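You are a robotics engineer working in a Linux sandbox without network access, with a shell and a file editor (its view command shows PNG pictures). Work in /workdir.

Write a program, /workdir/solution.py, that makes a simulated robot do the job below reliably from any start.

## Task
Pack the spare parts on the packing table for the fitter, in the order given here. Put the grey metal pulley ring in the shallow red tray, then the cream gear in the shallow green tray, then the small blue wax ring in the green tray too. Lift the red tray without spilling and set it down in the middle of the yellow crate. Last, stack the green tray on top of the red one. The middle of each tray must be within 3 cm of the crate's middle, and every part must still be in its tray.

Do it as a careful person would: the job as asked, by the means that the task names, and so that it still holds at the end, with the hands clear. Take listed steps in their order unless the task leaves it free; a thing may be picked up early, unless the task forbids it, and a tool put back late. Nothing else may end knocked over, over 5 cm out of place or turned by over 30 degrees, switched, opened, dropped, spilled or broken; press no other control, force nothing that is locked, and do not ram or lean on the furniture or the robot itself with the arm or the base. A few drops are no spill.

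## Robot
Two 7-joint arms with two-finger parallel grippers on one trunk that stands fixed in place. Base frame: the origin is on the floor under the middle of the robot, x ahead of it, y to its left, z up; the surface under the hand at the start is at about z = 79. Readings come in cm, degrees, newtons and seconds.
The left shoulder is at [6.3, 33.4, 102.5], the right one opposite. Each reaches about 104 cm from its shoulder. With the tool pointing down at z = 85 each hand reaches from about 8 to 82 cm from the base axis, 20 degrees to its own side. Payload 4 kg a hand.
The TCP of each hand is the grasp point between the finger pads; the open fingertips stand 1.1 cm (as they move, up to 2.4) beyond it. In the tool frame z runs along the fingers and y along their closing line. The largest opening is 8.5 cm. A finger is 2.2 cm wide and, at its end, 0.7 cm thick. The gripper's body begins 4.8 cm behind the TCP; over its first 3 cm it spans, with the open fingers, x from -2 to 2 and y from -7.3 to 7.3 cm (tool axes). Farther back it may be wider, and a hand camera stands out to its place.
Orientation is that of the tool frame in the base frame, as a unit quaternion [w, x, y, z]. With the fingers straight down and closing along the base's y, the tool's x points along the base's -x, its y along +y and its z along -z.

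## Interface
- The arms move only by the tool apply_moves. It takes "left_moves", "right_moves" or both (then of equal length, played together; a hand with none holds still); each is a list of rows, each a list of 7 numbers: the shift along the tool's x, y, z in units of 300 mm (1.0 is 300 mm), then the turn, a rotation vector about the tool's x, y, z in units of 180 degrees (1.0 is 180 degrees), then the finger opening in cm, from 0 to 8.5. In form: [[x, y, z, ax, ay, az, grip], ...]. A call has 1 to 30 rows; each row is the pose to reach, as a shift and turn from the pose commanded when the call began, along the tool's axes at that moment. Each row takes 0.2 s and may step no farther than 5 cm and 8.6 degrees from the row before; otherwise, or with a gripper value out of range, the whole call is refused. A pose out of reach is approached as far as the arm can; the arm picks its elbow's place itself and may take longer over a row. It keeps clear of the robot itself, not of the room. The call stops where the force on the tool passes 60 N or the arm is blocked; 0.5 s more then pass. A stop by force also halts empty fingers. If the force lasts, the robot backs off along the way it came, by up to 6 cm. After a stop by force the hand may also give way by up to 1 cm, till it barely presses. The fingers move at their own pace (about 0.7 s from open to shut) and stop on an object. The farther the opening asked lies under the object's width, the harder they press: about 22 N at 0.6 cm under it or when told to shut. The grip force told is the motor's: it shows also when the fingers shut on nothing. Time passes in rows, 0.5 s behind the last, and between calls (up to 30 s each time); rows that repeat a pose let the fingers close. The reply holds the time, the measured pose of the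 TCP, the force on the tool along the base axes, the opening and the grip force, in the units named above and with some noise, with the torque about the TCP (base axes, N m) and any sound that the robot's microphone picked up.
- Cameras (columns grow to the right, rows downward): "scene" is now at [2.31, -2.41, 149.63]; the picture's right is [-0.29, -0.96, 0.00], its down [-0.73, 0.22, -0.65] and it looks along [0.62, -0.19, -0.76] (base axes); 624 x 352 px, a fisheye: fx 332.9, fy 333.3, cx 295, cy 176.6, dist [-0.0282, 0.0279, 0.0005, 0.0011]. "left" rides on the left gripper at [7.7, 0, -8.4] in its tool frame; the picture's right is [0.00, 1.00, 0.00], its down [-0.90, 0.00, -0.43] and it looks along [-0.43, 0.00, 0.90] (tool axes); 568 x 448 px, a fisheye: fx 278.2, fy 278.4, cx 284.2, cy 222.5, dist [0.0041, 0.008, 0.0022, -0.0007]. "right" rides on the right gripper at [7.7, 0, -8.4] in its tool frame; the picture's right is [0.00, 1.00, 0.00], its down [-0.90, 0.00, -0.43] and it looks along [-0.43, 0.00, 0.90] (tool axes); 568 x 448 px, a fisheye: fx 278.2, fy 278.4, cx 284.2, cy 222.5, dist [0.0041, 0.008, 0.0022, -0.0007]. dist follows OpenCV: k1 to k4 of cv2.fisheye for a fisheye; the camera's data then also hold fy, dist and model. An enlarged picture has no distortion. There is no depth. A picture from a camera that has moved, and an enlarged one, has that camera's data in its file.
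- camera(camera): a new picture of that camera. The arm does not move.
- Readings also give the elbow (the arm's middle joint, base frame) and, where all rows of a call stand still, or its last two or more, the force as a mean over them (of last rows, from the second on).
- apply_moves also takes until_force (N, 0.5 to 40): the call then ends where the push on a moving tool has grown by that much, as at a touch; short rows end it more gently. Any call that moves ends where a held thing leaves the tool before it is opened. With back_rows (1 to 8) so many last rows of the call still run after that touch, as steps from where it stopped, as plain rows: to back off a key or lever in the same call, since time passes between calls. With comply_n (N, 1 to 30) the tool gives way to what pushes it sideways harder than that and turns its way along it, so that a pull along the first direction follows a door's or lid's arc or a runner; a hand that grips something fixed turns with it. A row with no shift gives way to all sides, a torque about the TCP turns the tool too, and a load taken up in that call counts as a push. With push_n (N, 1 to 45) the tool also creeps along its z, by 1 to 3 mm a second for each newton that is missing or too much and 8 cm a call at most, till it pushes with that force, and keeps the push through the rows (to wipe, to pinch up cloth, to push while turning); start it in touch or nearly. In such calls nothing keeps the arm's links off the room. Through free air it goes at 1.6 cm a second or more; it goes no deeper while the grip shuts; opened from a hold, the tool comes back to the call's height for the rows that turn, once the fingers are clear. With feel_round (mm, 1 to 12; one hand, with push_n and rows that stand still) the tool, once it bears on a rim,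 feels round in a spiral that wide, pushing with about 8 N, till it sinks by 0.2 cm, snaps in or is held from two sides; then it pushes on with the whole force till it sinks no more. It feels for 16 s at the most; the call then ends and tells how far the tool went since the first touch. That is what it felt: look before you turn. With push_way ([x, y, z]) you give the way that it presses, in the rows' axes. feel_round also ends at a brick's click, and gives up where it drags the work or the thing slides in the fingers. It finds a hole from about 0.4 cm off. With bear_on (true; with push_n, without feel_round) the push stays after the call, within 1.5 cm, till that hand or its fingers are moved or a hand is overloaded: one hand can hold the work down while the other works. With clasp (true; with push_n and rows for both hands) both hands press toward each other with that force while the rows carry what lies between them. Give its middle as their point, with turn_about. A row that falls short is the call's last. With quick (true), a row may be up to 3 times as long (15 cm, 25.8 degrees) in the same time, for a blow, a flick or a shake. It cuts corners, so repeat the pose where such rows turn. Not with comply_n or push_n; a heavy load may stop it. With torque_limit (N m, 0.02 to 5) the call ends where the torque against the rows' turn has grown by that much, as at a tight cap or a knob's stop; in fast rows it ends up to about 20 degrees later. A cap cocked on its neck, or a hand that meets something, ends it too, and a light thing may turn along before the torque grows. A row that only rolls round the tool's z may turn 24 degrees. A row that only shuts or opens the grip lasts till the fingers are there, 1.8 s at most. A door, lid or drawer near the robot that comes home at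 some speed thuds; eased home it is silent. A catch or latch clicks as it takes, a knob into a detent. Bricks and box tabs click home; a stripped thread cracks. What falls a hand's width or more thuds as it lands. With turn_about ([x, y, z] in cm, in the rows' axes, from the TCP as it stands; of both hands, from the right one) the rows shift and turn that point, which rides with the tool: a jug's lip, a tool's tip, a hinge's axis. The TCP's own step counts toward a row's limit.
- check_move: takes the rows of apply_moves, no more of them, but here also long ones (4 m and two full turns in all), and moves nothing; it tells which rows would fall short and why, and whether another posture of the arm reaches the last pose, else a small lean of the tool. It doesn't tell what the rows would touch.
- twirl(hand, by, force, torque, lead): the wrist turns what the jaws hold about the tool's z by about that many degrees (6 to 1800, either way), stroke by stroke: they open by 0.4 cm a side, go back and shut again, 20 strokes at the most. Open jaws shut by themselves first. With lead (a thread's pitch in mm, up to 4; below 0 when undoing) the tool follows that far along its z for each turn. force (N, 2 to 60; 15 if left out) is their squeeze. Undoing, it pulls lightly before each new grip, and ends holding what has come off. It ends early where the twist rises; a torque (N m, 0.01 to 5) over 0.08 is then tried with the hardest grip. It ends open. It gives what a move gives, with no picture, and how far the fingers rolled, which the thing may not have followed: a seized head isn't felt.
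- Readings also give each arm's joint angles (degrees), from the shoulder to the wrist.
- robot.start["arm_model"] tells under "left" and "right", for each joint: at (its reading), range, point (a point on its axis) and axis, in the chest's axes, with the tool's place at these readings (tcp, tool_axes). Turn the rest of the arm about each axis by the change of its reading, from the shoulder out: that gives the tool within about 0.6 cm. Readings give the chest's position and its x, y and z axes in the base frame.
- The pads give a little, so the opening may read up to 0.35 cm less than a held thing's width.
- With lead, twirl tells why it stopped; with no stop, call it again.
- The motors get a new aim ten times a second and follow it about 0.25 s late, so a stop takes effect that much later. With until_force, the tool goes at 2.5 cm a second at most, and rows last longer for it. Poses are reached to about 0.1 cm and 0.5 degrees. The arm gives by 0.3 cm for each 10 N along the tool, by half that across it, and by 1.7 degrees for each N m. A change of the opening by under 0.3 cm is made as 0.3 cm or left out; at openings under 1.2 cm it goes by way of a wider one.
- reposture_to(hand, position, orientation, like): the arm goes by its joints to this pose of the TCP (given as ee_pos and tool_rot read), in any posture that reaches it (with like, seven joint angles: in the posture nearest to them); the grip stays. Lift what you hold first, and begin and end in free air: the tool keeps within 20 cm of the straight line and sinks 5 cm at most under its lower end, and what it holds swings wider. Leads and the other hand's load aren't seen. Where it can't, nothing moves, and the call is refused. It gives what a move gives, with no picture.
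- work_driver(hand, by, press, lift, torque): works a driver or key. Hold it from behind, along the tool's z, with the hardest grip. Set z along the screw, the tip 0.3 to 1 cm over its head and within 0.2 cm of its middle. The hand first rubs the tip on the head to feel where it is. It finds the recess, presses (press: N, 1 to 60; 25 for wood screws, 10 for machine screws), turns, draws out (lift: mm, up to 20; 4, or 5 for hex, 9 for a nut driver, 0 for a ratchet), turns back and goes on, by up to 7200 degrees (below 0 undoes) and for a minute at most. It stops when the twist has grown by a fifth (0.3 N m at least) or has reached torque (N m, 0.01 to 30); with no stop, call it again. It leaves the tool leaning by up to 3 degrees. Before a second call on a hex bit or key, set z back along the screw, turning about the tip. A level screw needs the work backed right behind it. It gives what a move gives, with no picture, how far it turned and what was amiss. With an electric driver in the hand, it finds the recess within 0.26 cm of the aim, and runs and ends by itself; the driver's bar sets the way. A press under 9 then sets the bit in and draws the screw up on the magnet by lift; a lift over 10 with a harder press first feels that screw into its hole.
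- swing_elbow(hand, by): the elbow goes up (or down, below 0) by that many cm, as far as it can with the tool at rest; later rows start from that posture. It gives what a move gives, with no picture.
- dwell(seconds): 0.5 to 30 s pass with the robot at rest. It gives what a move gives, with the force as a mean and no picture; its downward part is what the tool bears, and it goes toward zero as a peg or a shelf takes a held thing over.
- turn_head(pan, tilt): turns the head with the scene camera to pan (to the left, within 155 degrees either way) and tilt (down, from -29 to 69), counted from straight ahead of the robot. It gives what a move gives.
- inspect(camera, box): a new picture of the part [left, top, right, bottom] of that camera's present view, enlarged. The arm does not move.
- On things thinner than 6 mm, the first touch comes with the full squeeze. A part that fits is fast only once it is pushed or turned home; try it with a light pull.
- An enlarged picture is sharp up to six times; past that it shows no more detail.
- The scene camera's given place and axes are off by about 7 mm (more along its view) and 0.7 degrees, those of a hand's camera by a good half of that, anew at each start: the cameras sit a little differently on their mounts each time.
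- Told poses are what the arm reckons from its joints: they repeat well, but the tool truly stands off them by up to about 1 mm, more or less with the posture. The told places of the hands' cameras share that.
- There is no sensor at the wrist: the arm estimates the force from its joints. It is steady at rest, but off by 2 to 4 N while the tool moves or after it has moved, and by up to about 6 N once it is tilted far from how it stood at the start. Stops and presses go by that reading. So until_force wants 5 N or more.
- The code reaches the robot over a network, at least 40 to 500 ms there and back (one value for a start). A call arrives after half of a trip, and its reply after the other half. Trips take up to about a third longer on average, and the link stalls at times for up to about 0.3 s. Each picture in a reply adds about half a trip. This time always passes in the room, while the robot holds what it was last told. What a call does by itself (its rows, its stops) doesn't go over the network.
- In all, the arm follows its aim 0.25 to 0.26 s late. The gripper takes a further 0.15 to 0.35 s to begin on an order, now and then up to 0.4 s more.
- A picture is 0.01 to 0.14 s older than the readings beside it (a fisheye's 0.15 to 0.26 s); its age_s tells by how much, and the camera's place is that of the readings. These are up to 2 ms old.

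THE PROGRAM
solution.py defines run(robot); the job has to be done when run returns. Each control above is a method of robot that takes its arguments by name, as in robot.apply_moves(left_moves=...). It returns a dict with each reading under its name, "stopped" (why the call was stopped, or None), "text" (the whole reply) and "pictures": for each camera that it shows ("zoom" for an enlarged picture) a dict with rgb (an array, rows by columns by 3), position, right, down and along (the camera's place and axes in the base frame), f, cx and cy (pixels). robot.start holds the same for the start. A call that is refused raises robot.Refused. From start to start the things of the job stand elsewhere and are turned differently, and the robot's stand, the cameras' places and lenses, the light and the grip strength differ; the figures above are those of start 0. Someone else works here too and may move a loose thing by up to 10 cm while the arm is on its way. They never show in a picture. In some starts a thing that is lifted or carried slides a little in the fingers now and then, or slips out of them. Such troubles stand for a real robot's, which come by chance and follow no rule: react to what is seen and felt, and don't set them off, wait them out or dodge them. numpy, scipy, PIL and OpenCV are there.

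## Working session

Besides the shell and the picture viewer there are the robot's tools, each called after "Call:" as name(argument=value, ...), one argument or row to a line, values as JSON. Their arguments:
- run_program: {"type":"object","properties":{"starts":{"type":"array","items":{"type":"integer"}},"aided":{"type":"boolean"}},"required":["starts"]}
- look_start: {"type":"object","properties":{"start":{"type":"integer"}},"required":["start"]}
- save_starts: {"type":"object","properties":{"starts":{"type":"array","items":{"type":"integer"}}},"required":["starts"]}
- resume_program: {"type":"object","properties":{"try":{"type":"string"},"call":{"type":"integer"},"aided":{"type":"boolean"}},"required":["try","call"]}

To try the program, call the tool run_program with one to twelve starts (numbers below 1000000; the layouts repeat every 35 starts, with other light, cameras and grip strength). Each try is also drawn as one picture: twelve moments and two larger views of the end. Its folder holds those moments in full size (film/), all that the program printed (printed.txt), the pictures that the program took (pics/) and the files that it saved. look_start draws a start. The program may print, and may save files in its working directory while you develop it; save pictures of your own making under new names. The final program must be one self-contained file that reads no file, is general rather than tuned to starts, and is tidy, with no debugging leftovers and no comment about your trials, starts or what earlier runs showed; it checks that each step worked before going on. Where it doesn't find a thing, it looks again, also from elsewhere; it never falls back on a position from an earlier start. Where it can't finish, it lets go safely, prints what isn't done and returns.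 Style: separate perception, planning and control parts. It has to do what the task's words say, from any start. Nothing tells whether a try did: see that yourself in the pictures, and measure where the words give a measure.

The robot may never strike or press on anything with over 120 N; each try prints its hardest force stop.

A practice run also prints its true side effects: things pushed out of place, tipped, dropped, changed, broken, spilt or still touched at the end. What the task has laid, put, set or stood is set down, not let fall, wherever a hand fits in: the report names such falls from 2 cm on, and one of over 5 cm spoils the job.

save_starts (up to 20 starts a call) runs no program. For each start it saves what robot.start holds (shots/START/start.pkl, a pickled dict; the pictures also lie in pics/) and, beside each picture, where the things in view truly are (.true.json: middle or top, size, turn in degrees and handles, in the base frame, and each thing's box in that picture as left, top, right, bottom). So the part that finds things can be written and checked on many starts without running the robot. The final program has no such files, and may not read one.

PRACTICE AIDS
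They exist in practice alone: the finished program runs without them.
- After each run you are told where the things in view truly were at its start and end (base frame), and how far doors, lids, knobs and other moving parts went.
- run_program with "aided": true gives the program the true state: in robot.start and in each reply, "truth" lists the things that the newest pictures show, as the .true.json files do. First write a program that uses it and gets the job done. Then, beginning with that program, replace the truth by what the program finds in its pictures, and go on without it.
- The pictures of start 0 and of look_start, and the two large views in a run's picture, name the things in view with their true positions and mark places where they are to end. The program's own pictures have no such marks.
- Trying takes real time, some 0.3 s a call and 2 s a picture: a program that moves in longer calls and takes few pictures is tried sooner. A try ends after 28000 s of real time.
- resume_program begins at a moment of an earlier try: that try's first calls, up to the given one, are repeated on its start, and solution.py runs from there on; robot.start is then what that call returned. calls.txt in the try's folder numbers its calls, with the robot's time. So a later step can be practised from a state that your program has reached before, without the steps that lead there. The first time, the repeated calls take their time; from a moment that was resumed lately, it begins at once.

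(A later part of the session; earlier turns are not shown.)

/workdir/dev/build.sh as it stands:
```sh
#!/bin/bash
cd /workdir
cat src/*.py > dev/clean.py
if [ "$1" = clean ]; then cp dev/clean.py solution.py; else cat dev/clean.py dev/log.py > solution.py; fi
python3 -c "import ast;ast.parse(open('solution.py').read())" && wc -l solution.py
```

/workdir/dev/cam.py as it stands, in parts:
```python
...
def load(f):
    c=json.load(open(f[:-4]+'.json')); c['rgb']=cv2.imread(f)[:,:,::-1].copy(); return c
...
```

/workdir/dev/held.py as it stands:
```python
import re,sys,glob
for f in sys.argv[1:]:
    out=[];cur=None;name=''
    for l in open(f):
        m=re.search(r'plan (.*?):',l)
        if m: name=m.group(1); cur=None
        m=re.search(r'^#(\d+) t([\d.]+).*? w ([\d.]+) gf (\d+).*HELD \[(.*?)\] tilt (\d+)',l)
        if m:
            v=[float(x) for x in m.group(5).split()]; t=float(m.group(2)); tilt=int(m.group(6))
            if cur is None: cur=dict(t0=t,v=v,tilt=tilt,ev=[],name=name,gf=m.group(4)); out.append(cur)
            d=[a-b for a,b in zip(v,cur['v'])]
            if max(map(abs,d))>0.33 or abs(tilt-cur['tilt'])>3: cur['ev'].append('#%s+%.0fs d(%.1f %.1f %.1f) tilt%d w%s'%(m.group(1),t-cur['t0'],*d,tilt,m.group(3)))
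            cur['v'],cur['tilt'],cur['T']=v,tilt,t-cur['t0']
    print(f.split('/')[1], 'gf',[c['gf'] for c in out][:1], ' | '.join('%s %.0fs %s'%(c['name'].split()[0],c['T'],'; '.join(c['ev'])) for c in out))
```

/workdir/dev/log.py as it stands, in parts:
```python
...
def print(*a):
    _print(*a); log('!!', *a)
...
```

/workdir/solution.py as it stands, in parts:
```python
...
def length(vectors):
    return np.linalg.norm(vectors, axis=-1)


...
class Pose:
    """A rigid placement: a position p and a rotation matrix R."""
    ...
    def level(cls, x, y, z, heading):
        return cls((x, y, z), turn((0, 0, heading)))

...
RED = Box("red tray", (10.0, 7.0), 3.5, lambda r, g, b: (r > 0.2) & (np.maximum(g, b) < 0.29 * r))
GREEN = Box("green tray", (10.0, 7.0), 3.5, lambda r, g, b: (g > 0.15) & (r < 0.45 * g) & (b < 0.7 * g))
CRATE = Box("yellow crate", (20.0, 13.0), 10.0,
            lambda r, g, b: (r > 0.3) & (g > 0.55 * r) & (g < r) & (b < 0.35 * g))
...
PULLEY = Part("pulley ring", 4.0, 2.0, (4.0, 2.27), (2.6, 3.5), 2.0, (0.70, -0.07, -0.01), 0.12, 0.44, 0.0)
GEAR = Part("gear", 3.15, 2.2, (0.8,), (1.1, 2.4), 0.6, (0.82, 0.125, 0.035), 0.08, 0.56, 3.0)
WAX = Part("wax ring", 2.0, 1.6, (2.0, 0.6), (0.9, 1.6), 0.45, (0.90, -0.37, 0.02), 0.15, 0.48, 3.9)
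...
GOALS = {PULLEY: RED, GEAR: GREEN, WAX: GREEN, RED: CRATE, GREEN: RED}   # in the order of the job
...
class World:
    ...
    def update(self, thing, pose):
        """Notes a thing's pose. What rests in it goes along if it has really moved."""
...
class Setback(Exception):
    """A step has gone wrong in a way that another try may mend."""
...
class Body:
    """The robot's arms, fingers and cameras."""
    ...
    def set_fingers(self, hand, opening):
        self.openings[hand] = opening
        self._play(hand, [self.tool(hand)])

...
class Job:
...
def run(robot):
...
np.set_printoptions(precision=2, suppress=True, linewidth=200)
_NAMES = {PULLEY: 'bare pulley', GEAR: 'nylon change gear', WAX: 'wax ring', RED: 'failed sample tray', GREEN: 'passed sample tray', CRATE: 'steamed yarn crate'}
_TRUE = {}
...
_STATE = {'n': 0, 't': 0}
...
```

```bash
cd /workdir && for f in runs/017_*/dev.txt; do python3 dev/held.py $f | cut -c1-330; done; grep -n "yellow crate" runs/017_start105/dev.txt | grep -o "ERR.*yaw [-0-9.]*" | tr '\n' ';' | cut -c1-1200; echo; grep -E "^#|in hand|plan|!!" runs/017_start100/dev.txt | sed -n '/plan red/,/^#112/p' | grep -v camera | cut -c1-200
```

```text
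017_start100 gf ['41'] pulley 6s  | gear 5s  | wax 5s  | red 37s #105+30s d(-0.0 -0.3 0.5) tilt24 w1.60; #107+35s d(-0.0 1.3 -2.5) tilt8 w1.36; #108+37s d(0.0 0.3 -1.3) tilt0 w1.23 | green 41s #129+13s d(-0.1 -0.1 0.3) tilt2 w1.20; #131+16s d(-0.0 0.0 0.4) tilt1 w1.20
017_start101 gf ['41'] pulley 5s  | gear 5s  | wax 5s  | red 40s  | green 30s #136+11s d(-0.1 -0.0 0.3) tilt1 w1.20
017_start102 gf ['28'] pulley 4s  | gear 5s  | wax 5s  | red 22s  | green 30s 
017_start103 gf ['33'] pulley 5s  | gear 5s  | wax 5s  | red 28s  | green 32s 
017_start104 gf ['44'] pulley 4s  | gear 5s  | wax 5s  | red 26s  | green 35s 
017_start105 gf ['31'] pulley 6s  | gear 6s  | wax 6s  | red 39s  | green 42s 
017_start106 gf ['30'] pulley 4s  | gear 5s  | wax 4s  | red 21s  | green 24s 
017_start107 gf ['26'] pulley 4s  | gear 5s  | wax 5s  | red 30s #72+2s d(-0.1 -0.1 0.6) tilt1 w1.20 | green 32s #124+17s d(-0.0 0.0 0.4) tilt2 w1.20
017_start108 gf ['30'] pulley 5s  | gear 1s  | gear 5s  | wax 5s  | red 27s #95+11s d(0.1 0.0 0.6) tilt2 w1.21 | green 32s 
017_start109 gf ['38'] pulley 9s  | gear 6s  | wax 6s  | red 25s  | green 35s 
017_start110 gf ['22'] pulley 5s  | gear 5s  | wax 5s  | red 24s  | green 29s 
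017_start111 gf ['26'] pulley 5s  | gear 5s  | wax 5s  | red 23s  | green 28s 
ERR [-1.03 -0.91 -0.09] yaw -0.9;ERR [-1.03 -0.91 -0.09] yaw -0.9;ERR [-1.03 -0.91 -0.09] yaw -0.9;ERR [ 0.05 -0.1   0.59] yaw -1.1;ERR [-0.02 -0.19  0.  ] yaw -0.5;ERR [-0.02 -0.17  0.  ] yaw -0.4;ERR [-0.01 -0.19  0.  ] yaw -0.4;ERR [-0.02 -0.17  0.  ] yaw -0.4;ERR [0.07 0.11 0.  ] yaw -0.6;ERR [-0.02 -0.17  0.  ] yaw -0.4;ERR [-0.   -0.19  0.  ] yaw -0.4;ERR [-0.02 -0.2   0.  ] yaw -0.5;ERR [-0.02 -0.2   0.  ] yaw -0.5;ERR [-0.02 -0.2   0.  ] yaw -0.5;ERR [ 0.03 -0.01  0.  ] yaw 0.6;ERR [-0.02 -0.19  0.  ] yaw 0.5;ERR [-0.1  -0.13  0.  ] yaw 0.3;

     plan red tray: left at [30.28 72.25 82.3 ] h-180 tilt0 open 3.0 room 7.9 clutter 6850 cpu 0.0
#72 t155.0 L rows 14 -> [30.31 72.4  87.39] h-180 tilt0 roll -60 (model -58) w 3.04 gf 0 F [1.5, 0.2, 0.5]   q [-56  31   3  98  -2  50  60] 
#74 t158.5 L rows 12 G -> [30.3  72.2  82.24] h-180 tilt0 roll -60 (model -58) w 3.04 gf 0 F [1.4, 0.5, 0.1]   q [-56  36   3 102  -2  42  60] 
#75 t159.8 L rows 1 -> [30.29 72.2  82.25] h-180 tilt0 roll -61 (model -58) w 1.16 gf 42 F [1.2, 0.8, 0.6]   q [-57  36   3 101  -3  43  61] 
#76 t162.2 L rows 9 -> [30.29 72.11 95.84] h-180 tilt0 roll -60 (model -58) w 1.56 gf 41 F [1.0, -0.9, -3.4]   q [-56  25   4  91  -2  64  60] HELD [-0.01  8.75  5.99] tilt 25
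     in hand red tray: shift [0.02 0.14 0.14] turn [24.95 -0.21  0.06] tilt 25.3 ERR [0.01 0.01 0.04] yaw 0.1 truetilt 25 scores [(0.85, [10, 8, 3, 13]), (1.0, [0, 14, 1, 26])]
#79 t165.5 L rows 9 -> [ 31.89  70.17 103.36] h179 tilt0 roll -57 (model -56) w 1.56 gf 42 F [1.2, 0.0, -3.3]   q [-53  21   3  83  -1  76  57] HELD [0.02 8.75 5.99] tilt 25
#80 t166.6 L rows 2 -> [ 33.28  67.99 103.34] h178 tilt0 roll -54 (model -53) w 1.56 gf 42 F [1.6, 0.8, -3.4]   q [-50  19   2  85   0  76  54] HELD [0.   8.82 5.91] tilt 25
#81 t167.6 L rows 2 -> [ 34.46  65.84 103.33] h178 tilt1 roll -53 (model -52) w 1.56 gf 42 F [-0.5, -0.3, -2.1]   q [-49  18   1  87  -1  75  53] HELD [-0.01  8.8   6.  ] tilt 25
#82 t168.7 L rows 2 -> [ 35.77  63.62 103.32] h177 tilt1 roll -50 (model -49) w 1.56 gf 41 F [1.5, 0.4, -2.7]   q [-46  18   0  88   0  75  50] HELD [0.02 8.77 5.91] tilt 24
#83 t169.8 L rows 2 -> [ 36.68  61.41 103.28] h176 tilt1 roll -48 (model -48) w 1.56 gf 41 F [1.0, 0.3, -2.3]   q [-44  16   0  90   0  75  48] HELD [-0.01  8.77  5.99] tilt 24
#84 t170.8 L rows 2 -> [ 37.54  59.24 103.34] h175 tilt1 roll -45 (model -45) w 1.56 gf 42 F [0.6, 0.7, -3.0]   q [-41  15  -1  91   0  74  45] HELD [0.09 8.79 5.95] tilt 24
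#85 t171.9 L rows 2 -> [ 38.31  56.94 103.34] h174 tilt1 roll -43 (model -43) w 1.56 gf 42 F [1.4, 0.2, -3.4]   q [-39  14  -2  92   0  74  43] HELD [-0.02  8.76  5.93] tilt 24
#86 t172.9 L rows 2 -> [ 38.85  54.73 103.25] h173 tilt1 roll -40 (model -41) w 1.56 gf 42 F [0.7, 0.6, -2.3]   q [-37  14  -3  93   0  74  40] HELD [-0.    8.75  5.96] tilt 24
#87 t174.0 L rows 2 -> [ 39.32  52.56 103.36] h173 tilt1 roll -39 (model -39) w 1.56 gf 42 F [2.1, 1.5, -1.9]   q [-35  12  -4  95   0  73  39] HELD [-0.01  8.79  5.97] tilt 24
#88 t175.1 L rows 2 -> [ 39.71  50.25 103.3 ] h172 tilt2 roll -36 (model -36) w 1.56 gf 42 F [0.9, 0.2, -2.1]   q [-33  12  -5  96   0  74  36] HELD [-0.01  8.78  5.95] tilt 24
#89 t176.1 L rows 2 -> [ 39.81  48.06 103.31] h171 tilt2 roll -34 (model -34) w 1.56 gf 42 F [2.4, 1.6, -2.8]   q [-31  11  -6  97  -1  73  34] HELD [0.01 8.76 5.93] tilt 23
#90 t177.2 L rows 2 -> [ 39.93  45.9  103.33] h170 tilt2 roll -32 (model -32) w 1.56 gf 42 F [1.0, 0.7, -2.1]   q [-29  10  -8  98  -1  73  32] HELD [0.01 8.71 5.97] tilt 23
#91 t178.3 L rows 2 -> [ 39.86  43.68 103.31] h169 tilt2 roll -29 (model -30) w 1.56 gf 42 F [1.2, 0.4, -1.9]   q [-27   9  -9 100  -1  73  29] HELD [-0.01  8.8   5.97] tilt 23
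#92 t179.5 L rows 2 -> [ 39.6   41.69 103.29] h168 tilt3 roll -28 (model -29) w 1.56 gf 42 F [0.6, 0.7, -3.6]   q [-26   8 -10 101  -1  72  28] HELD [-0.01  8.8   6.01] tilt 22
#93 t180.5 L rows 2 -> [ 39.35  39.64 103.34] h167 tilt3 roll -26 (model -26) w 1.56 gf 42 F [1.4, 0.7, -3.4]   q [-24   7 -11 102  -1  73  26] HELD [0.04 8.76 5.99] tilt 22
#94 t181.6 L rows 2 -> [ 38.94  37.58 103.35] h167 tilt3 roll -23 (model -23) w 1.56 gf 42 F [1.5, 1.5, -2.7]   q [-22   6 -12 103  -2  72  23] HELD [-0.02  8.74  5.98] tilt 22
#95 t182.6 L rows 2 -> [ 38.42  35.64 103.31] h166 tilt3 roll -22 (model -22) w 1.56 gf 42 F [0.4, 2.5, -2.9]   q [-20   5 -14 104  -2  72  22] HELD [0.02 8.7  5.99] tilt 22
#96 t183.7 L rows 2 -> [ 37.84  33.77 103.27] h165 tilt3 roll -20 (model -20) w 1.56 gf 42 F [0.7, 1.1, -3.6]   q [-18   4 -15 105  -2  72  20] HELD [-0.01  8.73  6.01] tilt 22
#97 t184.8 L rows 2 -> [ 37.06  31.98 103.38] h164 tilt4 roll -18 (model -17) w 1.56 gf 42 F [2.1, 0.6, -2.6]   q [-17   3 -16 106  -3  72  18] HELD [0.02 8.76 6.04] tilt 22
#98 t185.8 L rows 2 -> [ 36.26  30.36 103.25] h163 tilt4 roll -16 (model -15) w 1.56 gf 42 F [1.0, -0.8, -3.5]   q [-16   2 -17 108  -3  71  16] HELD [0.03 8.77 6.  ] tilt 22
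#99 t186.9 L rows 2 -> [ 35.71  29.11 103.42] h163 tilt4 roll -15 (model -14) w 1.56 gf 42 F [0.7, 0.1, -3.1]   q [-15   1 -18 108  -4  72  15] HELD [-0.02  8.71  5.97] tilt 21
#100 t187.9 L rows 2 -> [ 35.41  28.74 103.33] h162 tilt4 roll -15 (model -14) w 1.56 gf 41 F [0.1, 0.4, -3.9]   q [-14   1 -18 108  -4  71  15] HELD [-0.03  8.77  5.98] tilt 21
     in hand red tray: shift [-0.02  0.05  0.07] turn [ 0.34 -0.13 -0.37] tilt 21.2 ERR [-0.05  0.01  0.01] yaw 0.5 truetilt 21 scores [(0.97, [8, 3, 4, 13]), (1.0, [3, 15, 23, 15])]
#103 t189.8 L rows 2 -> [ 36.02  28.91 103.27] h162 tilt4 roll -15 (model -14) w 1.56 gf 42 F [1.3, -0.4, -2.9]   q [-14   2 -18 108  -4  71  15] HELD [0.03 8.71 6.01] tilt 21
#104 t190.9 L rows 2 -> [ 37.32  29.58 103.3 ] h162 tilt4 roll -16 (model -16) w 1.56 gf 42 F [1.1, 1.4, -2.5]   q [-14   4 -18 106  -3  72  16] HELD [0.05 8.78 6.05] tilt 21
#105 t192.3 L rows 4 -> [ 40.99  31.57 103.2 ] h162 tilt4 roll -18 (model -19) w 1.60 gf 42 F [0.7, 0.9, -2.0]   q [-15   9 -16 100  -2  72  18] HELD [0.04 8.44 6.52] tilt 24
#106 t194.4 L rows 7 -> [40.89 31.49 93.16] h162 tilt4 roll -16 (model -19) w 1.60 gf 41 F [1.6, 1.3, -3.3]   q [-16  15 -18 113   1  53  16] HELD [0.02 8.47 6.56] tilt 24
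#107 t197.0 L rows 10 -> [41.82 33.96 85.85] h162 tilt4 roll -17 (model -22) w 1.36 gf 42 F [1.4, -0.2, -1.9]   q [-17  24 -15 118   4  40  17] HELD [-0.02  9.78  4.1 ] tilt 8
#108 t199.5 L rows 10 G -> [41.87 33.95 83.31] h162 tilt4 roll -17 (model -23) w 1.23 gf 42 F [1.3, 0.4, 1.0] STOP  q [-16  27 -14 119   5  35  17] HELD [ 0.01 10.1   2.75] tilt 0
#109 t200.8 L rows 1 -> [41.78 33.96 83.29] h162 tilt4 roll -17 (model -23) w 3.00 gf 0 F [2.4, 0.2, -0.9]   q [-16  27 -14 119   5  35  17] 
#110 t203.6 L rows 11 -> [36.76 24.61 99.95] h165 tilt0 roll 2 (model -0) w 3.00 gf 0 F [1.5, 1.3, -0.8]   q [ -6   6 -22 110   2  64  -2] 
#112 t207.7 L rows 14 -> [ 27.98  51.98 106.06] h-135 tilt0 roll 4 (model 4) w 3.00 gf 0 F [1.1, 0.8, 0.8]   q [-34  -2   7 106   0  76  -4] 
```

```bash
cd /workdir && python3 - <<'EOF'
import re,glob
for f in sorted(glob.glob('runs/01[1-9]_*/dev.txt')+glob.glob('runs/011_*/printed.txt')):
    cur=None; rows={}
    for l in open(f):
        m=re.search(r'plan (\w+)',l)
        if m: cur=m.group(1)
        m=re.search(r'^#(\d+) t([\d.]+).* w ([\d.]+) .*HELD \[\s*(\S+)\s+(\S+)\s+(\S+?)\s*\] tilt (\d+)',l)
        if m and cur in('red','green'): rows.setdefault(cur,[]).append([float(x) for x in m.groups()])
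    import numpy as np
    for k,v in rows.items():
        v=np.array(v); r=np.hypot(v[:,4],v[:,5]); 
        ang=np.radians(v[:,6]); slid=v[:,5]-10.2*np.sin(ang)-1.55*np.cos(ang)
        if slid.max()>0.7 or v[:,6].max()>8: print(f.split('/')[1],k,'max slide %.1f'%slid.max(),'max tilt',v[:,6].max(),'first tilt',v[0,6],'dur %.0f'%(v[-1,1]-v[0,1]))
EOF
python3 dev/held.py runs/016_start30/dev.txt; grep -E "^#" runs/016_start30/dev.txt | grep HELD | sed -n '/w 1\.[12456]/p' | head -3 | cut -c1-200;  grep -E "^#" runs/017_start105/dev.txt | grep -v camera | sed -n '/^#8[0-9]/,$p' | cut -c1-175 | awk 'NR>8' | head -50
```

```text
011_start1 red max slide 1.4 max tilt 3.0 first tilt 0.0 dur 23
011_start1 green max slide 2.0 max tilt 19.0 first tilt 0.0 dur 20
011_start2 red max slide 1.0 max tilt 3.0 first tilt 0.0 dur 18
011_start2 green max slide 0.8 max tilt 2.0 first tilt 0.0 dur 18
014_start1 green max slide 1.7 max tilt 45.0 first tilt 40.0 dur 41
014_start32 red max slide 1.7 max tilt 28.0 first tilt 25.0 dur 28
014_start32 green max slide 0.7 max tilt 2.0 first tilt 2.0 dur 31
016_start26 red max slide 1.2 max tilt 2.0 first tilt 2.0 dur 29
016_start26 green max slide 1.6 max tilt 3.0 first tilt 2.0 dur 31
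016_start28 green max slide 1.5 max tilt 2.0 first tilt 1.0 dur 38
016_start30 red max slide 1.5 max tilt 29.0 first tilt 29.0 dur 42
017_start100 red max slide 1.2 max tilt 25.0 first tilt 25.0 dur 37
017_start100 green max slide 1.4 max tilt 2.0 first tilt 2.0 dur 41
017_start107 red max slide 0.8 max tilt 2.0 first tilt 2.0 dur 30
017_start107 green max slide 0.9 max tilt 3.0 first tilt 2.0 dur 32
017_start108 red max slide 0.8 max tilt 2.0 first tilt 1.0 dur 27
017_start111 green max slide 0.8 max tilt 2.0 first tilt 2.0 dur 28
016_start30 gf ['35'] pulley 5s  | gear 5s  | wax 5s  | red 42s #117+39s d(-0.1 1.3 -2.4) tilt8 w1.41; #118+42s d(0.1 0.5 -1.6) tilt0 w1.25 | green 46s #131+5s d(-0.1 0.0 0.4) tilt1 w1.22
#86 t188.8 L rows 9 -> [30.32 72.25 95.88] h180 tilt0 roll -58 (model -58) w 1.60 gf 36 F [1.1, -1.3, -3.0]   q [-59  25  -1  91   1  64  58] HELD [0.01 8.45 6.88] tilt 29
#89 t192.5 L rows 9 -> [ 30.87  71.56 104.87] h179 tilt0 roll -58 (model -58) w 1.60 gf 36 F [-0.5, 0.3, -5.0]   q [-58  21  -1  80   0  79  58] HELD [0.01 8.45 6.89] tilt 29
#90 t194.1 L rows 4 -> [ 34.55  66.06 104.9 ] h178 tilt1 roll -51 (model -52) w 1.60 gf 36 F [0.1, -0.8, -2.9]   q [-52  18  -3  84   1  78  51] HELD [-0.01  8.4   6.88] tilt 28
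#88 t188.8 L rows 2 -> [45.67  4.98 95.79] h151 tilt0 roll 10 (model 6) w 1.20 gf 31 F [-2.4, -1.9, -2.2]   q [ 29  29 -10  86   5  66 -10] HELD [-0.13 10.22  1.9 ] tilt 2
#89 t190.2 L rows 2 -> [44.85  2.65 95.82] h150 tilt0 roll 12 (model 8) w 1.20 gf 30 F [-0.5, -1.1, -3.0]   q [ 31  30 -10  84   6  66 -12] HELD [-0.11 10.21  1.91] tilt 2
#90 t191.4 L rows 2 -> [43.9   0.19 95.76] h148 tilt0 roll 13 (model 9) w 1.20 gf 31 F [-1.8, -1.3, -0.8]   q [ 34  31 -11  82   6  68 -13] HELD [-0.1  10.2   1.87] tilt 2
#91 t192.7 L rows 2 -> [43.29 -1.36 95.8 ] h147 tilt0 roll 14 (model 10) w 1.20 gf 31 F [-2.6, -1.6, -1.1]   q [ 36  31 -11  81   6  68 -14] HELD [-0.17 10.18  1.9 ] tilt 2
#92 t194.1 L rows 2 -> [42.82 -2.09 95.83] h146 tilt0 roll 15 (model 10) w 1.20 gf 31 F [-2.4, 0.0, -2.7]   q [ 37  32 -11  80   6  69 -15] HELD [-0.1  10.18  1.9 ] tilt 2
#95 t197.0 L rows 2 -> [43.56 -2.02 95.78] h146 tilt0 roll 14 (model 9) w 1.20 gf 31 F [-1.6, -2.3, -2.0]   q [ 36  33 -11  79   6  69 -14] HELD [-0.15 10.17  1.88] tilt 2
#96 t198.3 L rows 2 -> [44.97 -1.85 95.73] h146 tilt1 roll 12 (model 7) w 1.20 gf 31 F [-1.5, -0.9, -0.7]   q [ 35  33 -11  78   6  69 -12] HELD [-0.09 10.2   1.89] tilt 1
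#97 t200.1 L rows 4 -> [49.15 -1.03 95.7 ] h147 tilt2 roll 8 (model 4) w 1.20 gf 30 F [-0.8, -0.7, -0.2]   q [ 31  36 -11  72   5  71  -8] HELD [-0.17 10.18  1.92] tilt 1
#98 t202.3 L rows 7 -> [49.11 -0.92 85.33] h147 tilt2 roll 9 (model 4) w 1.20 gf 31 F [-2.5, -1.1, -0.3]   q [ 31  43 -10  81   6  56  -9] HELD [-0.14 10.17  1.86] tilt 0
#99 t204.9 L rows 9 G -> [49.15 -0.99 82.72] h146 tilt2 roll 8 (model 3) w 1.20 gf 31 F [-0.2, -1.9, -0.8] STOP  q [ 31  45 -10  82   6  53  -8] HELD [-0.19 10.18  1.9 ] tilt 
#100 t206.5 L rows 1 -> [49.12 -1.09 82.76] h146 tilt2 roll 8 (model 3) w 3.00 gf 0 F [-0.4, -2.0, 2.4]   q [ 31  45 -10  82   6  53  -8] 
#101 t209.8 L rows 12 -> [42.13 -7.89 99.92] h131 tilt0 roll 6 (model -0) w 3.00 gf 0 F [-0.2, -0.3, 0.5]   q [ 41  35 -14  67   8  79  -6] 
#103 t217.0 L rows 27 -> [ 27.83  52.03 105.79] h-135 tilt0 roll 5 (model 4) w 3.00 gf 0 F [-1.5, -1.2, 1.0]   q [-20  -3  21 107   1  76  -5] 
#104 t219.7 R rows 9 -> [ 36.4  -58.75  99.47] h140 tilt0 roll -4 (model -0) w 6.24 gf 0 F [0.1, -1.0, -1.0]   q [-52  16 -14  98   4  67  -4] 
#106 t224.2 R rows 13 -> [ 37.93 -49.74  87.27] h-180 tilt0 roll 14 (model 28) w 3.05 gf 0 F [1.5, 1.8, 1.8]   q [-45  23 -23 117  14  42  14] 
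#108 t228.0 R rows 11 G -> [ 37.94 -49.79  82.25] h180 tilt0 roll 11 (model 28) w 3.05 gf 0 F [1.2, -0.5, 1.5]   q [-42  29 -20 120  17  34  11] 
#109 t229.7 R rows 1 -> [ 37.95 -49.8   82.28] h180 tilt0 roll 11 (model 27) w 1.15 gf 31 F [1.6, -0.4, 1.4]   q [-42  29 -19 120  17  34  11] 
#110 t232.3 R rows 9 -> [ 37.92 -49.81  95.82] h180 tilt0 roll 20 (model 28) w 1.15 gf 31 F [1.9, -1.2, -2.5]   q [-48  15 -25 108   7  58  20] HELD [ 0.02 10.2   1.76] tilt 1
#111 t235.0 R rows 9 -> [ 44.84 -39.35  95.74] h171 tilt1 roll -10 (model -0) w 1.15 gf 31 F [0.5, -2.1, -1.2]   q [-30  19 -27 103  10  60 -10] HELD [-0.05 10.17  1.69] tilt 
#112 t236.3 R rows 2 -> [ 45.58 -37.36  95.87] h169 tilt0 roll -15 (model -4) w 1.15 gf 30 F [1.7, -0.9, -0.8]   q [-27  20 -27 102  10  61 -15] HELD [-0.08 10.23  1.8 ] tilt 
#113 t237.5 R rows 2 -> [ 46.28 -35.22  95.72] h167 tilt0 roll -20 (model -10) w 1.15 gf 31 F [1.6, -1.4, -1.3]   q [-23  21 -27 101  11  61 -20] HELD [-0.02 10.23  1.78] tilt
#114 t238.8 R rows 2 -> [ 46.92 -33.1   95.84] h166 tilt0 roll -24 (model -14) w 1.15 gf 31 F [1.0, -1.1, -3.7]   q [-20  21 -27 100  11  62 -24] HELD [-0.01 10.19  1.74] tilt
#115 t240.1 R rows 2 -> [ 47.4  -30.92  95.77] h164 tilt0 roll -29 (model -19) w 1.15 gf 31 F [0.7, -0.2, -2.9]   q [-16  22 -26  99  11  62 -29] HELD [-0.04 10.17  1.81] tilt
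#116 t241.4 R rows 2 -> [ 47.73 -28.51  95.78] h163 tilt0 roll -34 (model -23) w 1.15 gf 31 F [0.9, -0.5, -2.3]   q [-13  23 -26  98  11  62 -34] HELD [ 0.04 10.22  1.8 ] tilt
#117 t242.7 R rows 2 -> [ 48.03 -26.26  95.87] h161 tilt0 roll -39 (model -28) w 1.15 gf 30 F [0.4, -0.4, -1.7]   q [-10  23 -26  97  11  62 -39] HELD [-0.06 10.2   1.74] tilt
#118 t244.0 R rows 2 -> [ 48.06 -23.92  95.76] h160 tilt0 roll -43 (model -32) w 1.15 gf 31 F [-0.3, -0.2, -1.0]   q [ -6  24 -26  96  12  63 -43] HELD [-0.01 10.18  1.8 ] til
#119 t245.3 R rows 2 -> [ 48.12 -21.5   95.81] h158 tilt0 roll -48 (model -37) w 1.15 gf 31 F [3.2, 0.8, 0.0]   q [ -3  24 -25  95  12  63 -48] HELD [-0.04 10.24  1.79] tilt 1
#120 t246.6 R rows 2 -> [ 47.89 -19.17  95.8 ] h157 tilt0 roll -53 (model -42) w 1.15 gf 31 F [1.4, 0.0, -0.1]   q [  0  25 -27  94  13  64 -53] HELD [ 0.   10.14  1.82] tilt 
#121 t248.1 R rows 2 -> [ 47.71 -16.64  95.81] h155 tilt0 roll -58 (model -47) w 1.15 gf 30 F [0.5, 0.5, -0.9]   q [  3  26 -26  92  13  64 -58] HELD [-0.02 10.12  1.76] tilt 
#122 t249.3 R rows 2 -> [ 47.09 -14.3   95.76] h154 tilt0 roll -62 (model -51) w 1.15 gf 31 F [0.0, -1.3, -1.9]   q [  7  26 -26  92  13  64 -62] HELD [-0.03 10.15  1.75] tilt
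#123 t250.6 R rows 2 -> [ 46.69 -11.8   95.88] h152 tilt0 roll -66 (model -55) w 1.15 gf 31 F [0.3, -0.7, -4.3]   q [ 10  28 -26  90  13  65 -66] HELD [ 0.01 10.14  1.82] tilt
#124 t251.9 R rows 2 -> [45.84 -9.43 95.72] h150 tilt0 roll -71 (model -60) w 1.15 gf 30 F [1.0, 0.8, -2.5]   q [ 14  28 -25  90  12  65 -71] HELD [-0.06 10.13  1.76] tilt 2
#125 t253.2 R rows 2 -> [45.05 -6.97 95.78] h149 tilt1 roll -76 (model -65) w 1.20 gf 31 F [-0.1, 0.2, -1.8]   q [ 18  29 -25  88  13  66 -76] HELD [ 0.02 10.17  1.77] tilt 1
#126 t254.4 R rows 2 -> [44.   -4.67 95.89] h148 tilt0 roll -80 (model -69) w 1.20 gf 30 F [2.0, -0.4, -0.1]   q [ 21  29 -24  88  13  66 -80] HELD [-0.03 10.1   1.76] tilt 2
#127 t255.7 R rows 2 -> [43.34 -3.   95.76] h146 tilt0 roll -83 (model -72) w 1.20 gf 30 F [0.0, -0.1, -1.2]   q [ 23  30 -24  87  13  66 -83] HELD [ 0.01 10.2   1.84] tilt 2
#128 t256.9 R rows 2 -> [42.86 -2.35 95.83] h146 tilt0 roll -84 (model -74) w 1.20 gf 30 F [2.5, -0.2, -0.9]   q [ 24  30 -24  86  12  67 -84] HELD [-0.09 10.14  1.83] tilt 1
#131 t259.6 R rows 2 -> [43.46 -2.2  95.72] h146 tilt0 roll -84 (model -74) w 1.20 gf 31 F [-0.3, 1.6, -0.5]   q [ 25  30 -23  85  13  67 -84] HELD [ 0.01 10.12  1.77] tilt 1
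#132 t261.0 R rows 2 -> [44.9  -1.89 95.74] h146 tilt1 roll -84 (model -73) w 1.20 gf 31 F [-0.3, 0.7, -1.9]   q [ 25  32 -23  82  13  69 -84] HELD [-0.01 10.14  1.76] tilt 1
#133 t262.4 R rows 2 -> [46.97 -1.44 95.52] h146 tilt2 roll -83 (model -72) w 1.20 gf 31 F [-0.2, -0.7, 1.1]   q [ 24  36 -24  77  15  72 -83] HELD [-0.04 10.2   1.79] tilt 0
#134 t263.7 R rows 2 -> [48.28 -1.12 95.51] h146 tilt2 roll -83 (model -72) w 1.20 gf 31 F [1.2, -0.5, -1.4]   q [ 25  37 -23  74  16  73 -83] HELD [ 0.   10.15  1.83] tilt 1
#135 t264.9 R rows 2 -> [49.01 -1.18 95.43] h146 tilt2 roll -82 (model -71) w 1.20 gf 31 F [0.1, -0.8, -1.5]   q [ 25  38 -23  72  16  75 -82] HELD [-0.03 10.11  1.82] tilt 1
#136 t266.2 R rows 2 -> [49.05 -1.12 94.72] h146 tilt2 roll -82 (model -71) w 1.20 gf 31 F [1.2, -0.8, -1.1]   q [ 25  39 -22  73  16  74 -82] HELD [-0.05 10.18  1.81] tilt 1
#137 t267.4 R rows 2 -> [49.03 -1.17 93.21] h146 tilt2 roll -82 (model -71) w 1.20 gf 30 F [1.2, 0.2, 1.0]   q [ 25  39 -22  74  16  71 -82] HELD [-0.06 10.13  1.8 ] tilt 1
#138 t268.7 R rows 2 -> [48.96 -1.1  91.1 ] h146 tilt2 roll -83 (model -71) w 1.20 gf 31 F [2.7, 2.5, -1.3]   q [ 25  40 -22  76  16  68 -83] HELD [-0.05 10.21  1.79] tilt 1
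#139 t270.0 R rows 2 -> [49.   -1.16 89.51] h146 tilt2 roll -83 (model -71) w 1.20 gf 31 F [0.4, 0.8, -0.8]   q [ 26  41 -21  78  17  66 -83] HELD [-0.03 10.12  1.8 ] tilt 1
#140 t271.2 R rows 2 -> [49.09 -1.1  88.86] h146 tilt2 roll -83 (model -71) w 1.20 gf 31 F [2.0, 0.3, -1.4]   q [ 26  42 -21  78  17  65 -83] HELD [-0.07 10.22  1.85] tilt 1
#141 t273.9 R rows 10 G -> [49.03 -1.09 86.19] h146 tilt2 roll -83 (model -71) w 1.20 gf 31 F [1.0, 0.5, 0.8] STOP  q [ 26  44 -20  80  17  62 -83] HELD [ 0.  10.2  1.8] tilt 
#142 t275.4 R rows 1 -> [49.04 -1.05 86.2 ] h146 tilt3 roll -83 (model -71) w 3.00 gf 0 F [2.2, 1.2, -0.5]   q [ 26  44 -20  79  17  62 -83] 
#143 t279.8 R rows 18 -> [ 41.54 -10.64 103.37] h-148 tilt0 roll -13 (model -0) w 3.00 gf 0 F [0.9, 1.2, -0.3]   q [  3  21 -41  89  14  76 -13] 
#145 t285.4 R rows 18 -> [ 27.91 -52.03 105.92] h135 tilt0 roll -3 (model -4) w 3.00 gf 0 F [1.4, -0.9, 0.1]   q [-45  -2  -4 106   0  76  -3] 
```

```bash
cd /workdir && cat > dev/fault_tpl.py <<'EOF'


# ======================= development fault injection =======================
_FAULTS = __FAULTS__


def _inject():
    move, pick, put = Body.move, Job.pick, Job.put
    fired = []
    things = dict(pulley=PULLEY, gear=GEAR, wax=WAX, red=RED, green=GREEN, crate=CRATE)

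    def fault():
        if 'fault' not in _STATE:
            c = np.array(_TRUE['failed sample tray']['centre'][:2])
            _STATE['fault'] = min(_FAULTS, key=lambda f: length(c - f[0]))[1]
            print('FAULT', _STATE['fault'])
        return _STATE['fault']

    def move2(self, hand, path):
        job = _STATE['job']
        for i, (kind, name, arg) in enumerate(fault()):
            if kind == 'drop' and i not in fired and job.held and job.held.thing is things[name]:
                origin = job.world.poses[things[name]] @ job.held.hold
                for k, pose in enumerate(path):
                    if pose.p[2] > origin.p[2] + 5 and length((pose.p - origin.p)[:2]) >= arg:
                        fired.append(i)
                        move(self, hand, path[:k + 1])
                        self.set_fingers(hand, job.held.opening); self.set_fingers(hand, job.held.opening); self.set_fingers(hand, 0.0)
                        raise Setback('INJECTED drop')
        return move(self, hand, path)

    def shift(job, thing, arg):
        old = job.world.poses[thing]
        job.world.update(thing, Pose.level(old.p[0] + arg[0], old.p[1] + arg[1], old.p[2], old.heading + arg[2]))
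        print('INJECTED move of', thing.name)

    def pick2(self, grasp):
        for i, (kind, name, arg) in enumerate(fault()):
            if kind == 'move' and i not in fired and grasp.thing is things[name]:
                fired.append(i); shift(self, things[name], arg)
        return pick(self, grasp)

    def put2(self):
        for i, (kind, name, arg) in enumerate(fault()):
            if kind == 'goal' and i not in fired and self.held.thing is things[name]:
                fired.append(i); shift(self, GOALS[things[name]], arg)
        return put(self)
    Body.move, Job.pick, Job.put = move2, pick2, put2


_inject()
EOF
cat > dev/fault.py <<'EOF'
import json,sys,subprocess
F=eval(sys.argv[1]); out=[]
for s,f in F.items():
    T=json.load(open('/workdir/shots/%d/pics/000_scene.true.json'%(s%35)))['things']
    c=[t['centre'] for t in T if t['name']=='failed sample tray' and 'centre' in t][0]; out.append((c[:2],f))
subprocess.run(['/workdir/dev/build.sh'])
open('/workdir/solution.py','a').write(open('/workdir/dev/fault_tpl.py').read().replace('__FAULTS__',repr(out)))
EOF
python3 dev/fault.py "{21:[('drop','red',0),('drop','green',0)], 22:[('drop','red',0),('drop','green',8)], 23:[('move','red',(7,6,25)),('goal','red',(-6,7,15)),('move','green',(-8,-5,-30))], 24:[('goal','pulley',(7,-7,20)),('goal','gear',(-8,5,-20)),('goal','wax',(5,8,10))], 28:[('drop','gear',14),('drop','wax',14),('drop','pulley',33)], 34:[('drop','gear',28),('drop','wax',15),('drop','pulley',35)]}"
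```

```text
1498 solution.py
```

Call:
run_program(
  starts=[21,22,23,24,28,34],
  aided=true,
)

```text
start 21: the program ran to its end; ended at 310 s after 154 calls; force stops 0; side effects: none; picture: runs/018_start21/film.png
truly, at the start (base frame, cm): bare pulley middle [80.1, 25.7, 80.0], turned 149.0 degrees; failed sample tray top [40.5, 32.4, 79.4], turned -90.0 degrees; nylon change gear middle [48.0, -40.6, 80.1], turned 70.0 degrees; passed sample tray top [54.6, -59.2, 79.4], turned -90.0 degrees; wax ring middle [41.9, -55.9, 79.8], turned -87.0 degrees; failed sample tray middle [40.5, 32.4, 80.7], turned -90.0 degrees; steamed yarn crate top [56.5, -14.5, 79.4], turned -20.0 degrees; passed sample tray middle [54.6, -59.2, 80.7], turned -90.0 degrees; steamed yarn crate middle [56.5, -14.5, 84.0], turned -20.0 degrees
truly, at the end (base frame, cm): bare pulley middle [57.2, -14.6, 80.8], turned 39.0 degrees; failed sample tray top [56.6, -14.3, 79.8], turned 160.0 degrees; nylon change gear middle [54.5, -13.7, 84.4], turned 125.0 degrees; passed sample tray top [56.6, -14.4, 83.3], turned -20.0 degrees; wax ring middle [61.1, -15.9, 84.1], turned -63.0 degrees; failed sample tray middle [56.6, -14.3, 81.1], turned 160.0 degrees; steamed yarn crate top [56.5, -14.5, 79.4], turned -20.0 degrees; passed sample tray middle [56.6, -14.4, 84.6], turned -20.0 degrees
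FAULT [('drop', 'red', 0), ('drop', 'green', 0)]
The red tray: INJECTED drop.
The green tray: INJECTED drop.

start 22: the program ran to its end; ended at 313 s after 165 calls; force stops 0; side effects: none; picture: runs/018_start22/film.png
truly, at the start (base frame, cm): bare pulley middle [85.3, 40.3, 80.0], turned 124.0 degrees; failed sample tray top [49.9, 71.5, 79.4], turned -90.0 degrees; nylon change gear middle [71.6, -38.2, 80.1], turned -127.0 degrees; passed sample tray top [53.2, -44.4, 79.4], turned -90.0 degrees; wax ring middle [35.8, -35.2, 79.8], turned 41.0 degrees; failed sample tray middle [49.9, 71.5, 80.7], turned -90.0 degrees; steamed yarn crate top [48.7, 9.8, 79.4], turned 92.0 degrees; passed sample tray middle [53.2, -44.4, 80.7], turned -90.0 degrees; steamed yarn crate middle [48.7, 9.8, 84.0], turned 92.0 degrees
truly, at the end (base frame, cm): bare pulley middle [48.8, 10.9, 80.8], turned 141.0 degrees; failed sample tray top [48.8, 10.0, 79.8], turned -88.0 degrees; nylon change gear middle [48.5, 14.4, 84.4], turned -137.0 degrees; passed sample tray top [48.7, 10.0, 83.3], turned -87.0 degrees; wax ring middle [48.9, 7.0, 84.1], turned 14.0 degrees; failed sample tray middle [48.8, 10.0, 81.1], turned -88.0 degrees; steamed yarn crate top [48.7, 9.8, 79.4], turned 92.0 degrees; passed sample tray middle [48.7, 10.0, 84.6], turned -87.0 degrees
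FAULT [('drop', 'red', 0), ('drop', 'green', 8)]
The red tray: INJECTED drop.
The green tray: INJECTED drop.

start 23: the program ran to its end; ended at 271 s after 170 calls; force stops 0; side effects: none; picture: runs/018_start23/film.png
truly, at the start (base frame, cm): bare pulley middle [73.6, 33.8, 80.0], turned 30.0 degrees; failed sample tray top [51.9, 36.5, 79.4], turned -90.0 degrees; nylon change gear middle [83.3, -43.1, 80.1], turned -112.0 degrees; passed sample tray top [66.9, -52.3, 79.4], turned -90.0 degrees; wax ring middle [37.4, -42.8, 79.8], turned 153.0 degrees; failed sample tray middle [51.9, 36.5, 80.7], turned -90.0 degrees; steamed yarn crate top [57.8, -1.8, 79.4], turned 62.0 degrees; passed sample tray middle [66.9, -52.3, 80.7], turned -90.0 degrees; steamed yarn crate middle [57.8, -1.8, 84.0], turned 62.0 degrees
truly, at the end (base frame, cm): bare pulley middle [57.6, -2.0, 80.8], turned 17.0 degrees; failed sample tray top [57.6, -2.0, 79.8], turned -118.0 degrees; nylon change gear middle [59.0, 0.6, 84.4], turned 24.0 degrees; passed sample tray top [57.6, -1.9, 83.3], turned 62.0 degrees; wax ring middle [55.7, -5.2, 84.1], turned -115.0 degrees; failed sample tray middle [57.6, -2.0, 81.1], turned -118.0 degrees; steamed yarn crate top [57.8, -1.8, 79.4], turned 62.0 degrees; passed sample tray middle [57.6, -1.9, 84.6], turned 62.0 degrees
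FAULT [('move', 'red', (7, 6, 25)), ('goal', 'red', (-6, 7, 15)), ('move', 'green', (-8, -5, -30))]
INJECTED move of red tray
The red tray: something has been moved.
INJECTED move of yellow crate
INJECTED move of green tray
The green tray: something has been moved.

start 24: the program ran to its end; ended at 280 s after 149 calls; force stops 0; side effects: none; picture: runs/018_start24/film.png
truly, at the start (base frame, cm): bare pulley middle [83.5, 28.3, 80.0], turned 128.0 degrees; failed sample tray top [49.0, 46.3, 79.4], turned -90.0 degrees; nylon change gear middle [60.5, -38.3, 80.1], turned -87.0 degrees; passed sample tray top [58.8, -58.6, 79.4], turned -90.0 degrees; wax ring middle [32.1, -24.3, 79.8], turned 42.0 degrees; failed sample tray middle [49.0, 46.3, 80.7], turned -90.0 degrees; steamed yarn crate top [48.1, 3.9, 79.4], turned -177.0 degrees; passed sample tray middle [58.8, -58.6, 80.7], turned -90.0 degrees; cartridge fuse middle [68.0, 40.3, 79.5], turned -90.0 degrees; steamed yarn crate middle [48.1, 3.9, 84.0], turned -177.0 degrees
truly, at the end (base frame, cm): bare pulley middle [48.3, 3.8, 80.8], turned 55.0 degrees; failed sample tray top [48.3, 3.9, 79.8], turned -177.0 degrees; nylon change gear middle [45.3, 3.6, 84.4], turned -23.0 degrees; passed sample tray top [48.2, 3.8, 83.3], turned 3.0 degrees; wax ring middle [52.2, 4.0, 84.1], turned 76.0 degrees; failed sample tray middle [48.3, 3.9, 81.1], turned -177.0 degrees; steamed yarn crate top [48.1, 3.9, 79.4], turned -177.0 degrees; passed sample tray middle [48.2, 3.8, 84.6], turned 3.0 degrees
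FAULT [('goal', 'pulley', (7, -7, 20)), ('goal', 'gear', (-8, 5, -20)), ('goal', 'wax', (5, 8, 10))]
INJECTED move of red tray
INJECTED move of green tray
INJECTED move of green tray

start 28: the program ran to its end; ended at 249 s after 115 calls; force stops 0; side effects: spare gear tipped; spare wax tipped; wax ring was let fall 4 cm into its place; picture: runs/018_start28/film.png
truly, at the start (base frame, cm): bare pulley middle [75.5, 26.2, 80.0], turned 157.0 degrees; failed sample tray top [39.1, 54.5, 79.4], turned -90.0 degrees; nylon change gear middle [77.9, -37.1, 80.1], turned 6.0 degrees; passed sample tray top [57.1, -49.3, 79.4], turned -90.0 degrees; wax ring middle [33.0, -42.5, 79.8], turned 146.0 degrees; failed sample tray middle [39.1, 54.5, 80.7], turned -90.0 degrees; steamed yarn crate top [46.4, -5.9, 79.4], turned -18.0 degrees; passed sample tray middle [57.1, -49.3, 80.7], turned -90.0 degrees; steamed yarn crate middle [46.4, -5.9, 84.0], turned -18.0 degrees; cartridge fuse middle [63.0, 38.4, 79.5], turned -90.0 degrees
truly, at the end (base frame, cm): bare pulley middle [39.2, 54.5, 80.4], turned -167.0 degrees; failed sample tray top [39.1, 54.5, 79.4], turned -90.0 degrees; nylon change gear middle [57.0, -46.2, 80.5], turned 165.0 degrees; passed sample tray top [57.1, -49.3, 79.4], turned -90.0 degrees; wax ring middle [47.2, -47.7, 81.0], turned 95.0 degrees; failed sample tray middle [39.1, 54.5, 80.7], turned -90.0 degrees; steamed yarn crate top [46.4, -5.9, 79.4], turned -18.0 degrees; passed sample tray middle [57.1, -49.3, 80.7], turned -90.0 degrees
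FAULT [('drop', 'gear', 14), ('drop', 'wax', 14), ('drop', 'pulley', 33)]
The pulley ring: INJECTED drop.
The gear: INJECTED drop.
The wax ring: INJECTED drop.
Stopping: the wax ring is nowhere to be seen.
Not done: the wax ring is not in its place at the green tray.
Not done: the red tray is not in its place at the yellow crate.
Not done: the green tray is not in its place at the red tray.

start 34: the program ran to its end; ended at 328 s after 166 calls; force stops 0; side effects: spare wax tipped; work pulley was dropped, not set down; bare pulley was let fall 7 cm into its place; picture: runs/018_start34/film.png
truly, at the start (base frame, cm): bare pulley middle [75.5, 29.7, 80.0], turned 90.0 degrees; failed sample tray top [36.7, 47.5, 79.4], turned -90.0 degrees; nylon change gear middle [75.9, -39.3, 80.1], turned 166.0 degrees; passed sample tray top [37.2, -43.4, 79.4], turned -90.0 degrees; wax ring middle [30.8, -18.1, 79.8], turned 167.0 degrees; failed sample tray middle [36.7, 47.5, 80.7], turned -90.0 degrees; steamed yarn crate top [53.8, 2.9, 79.4], turned 94.0 degrees; passed sample tray middle [37.2, -43.4, 80.7], turned -90.0 degrees; steamed yarn crate middle [53.8, 2.9, 84.0], turned 94.0 degrees
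truly, at the end (base frame, cm): bare pulley middle [55.6, 1.8, 80.8], turned 95.0 degrees; failed sample tray top [54.0, 2.9, 79.8], turned -86.0 degrees; nylon change gear middle [54.5, 0.3, 84.4], turned 125.0 degrees; passed sample tray top [54.0, 3.0, 83.3], turned -86.0 degrees; wax ring middle [53.7, 6.8, 84.1], turned -118.0 degrees; failed sample tray middle [54.0, 2.9, 81.1], turned -86.0 degrees; steamed yarn crate top [53.8, 2.9, 79.4], turned 94.0 degrees; passed sample tray middle [54.0, 3.0, 84.6], turned -86.0 degrees
FAULT [('drop', 'gear', 28), ('drop', 'wax', 15), ('drop', 'pulley', 35)]
The pulley ring: INJECTED drop.
The gear: INJECTED drop.
The wax ring: INJECTED drop.
```

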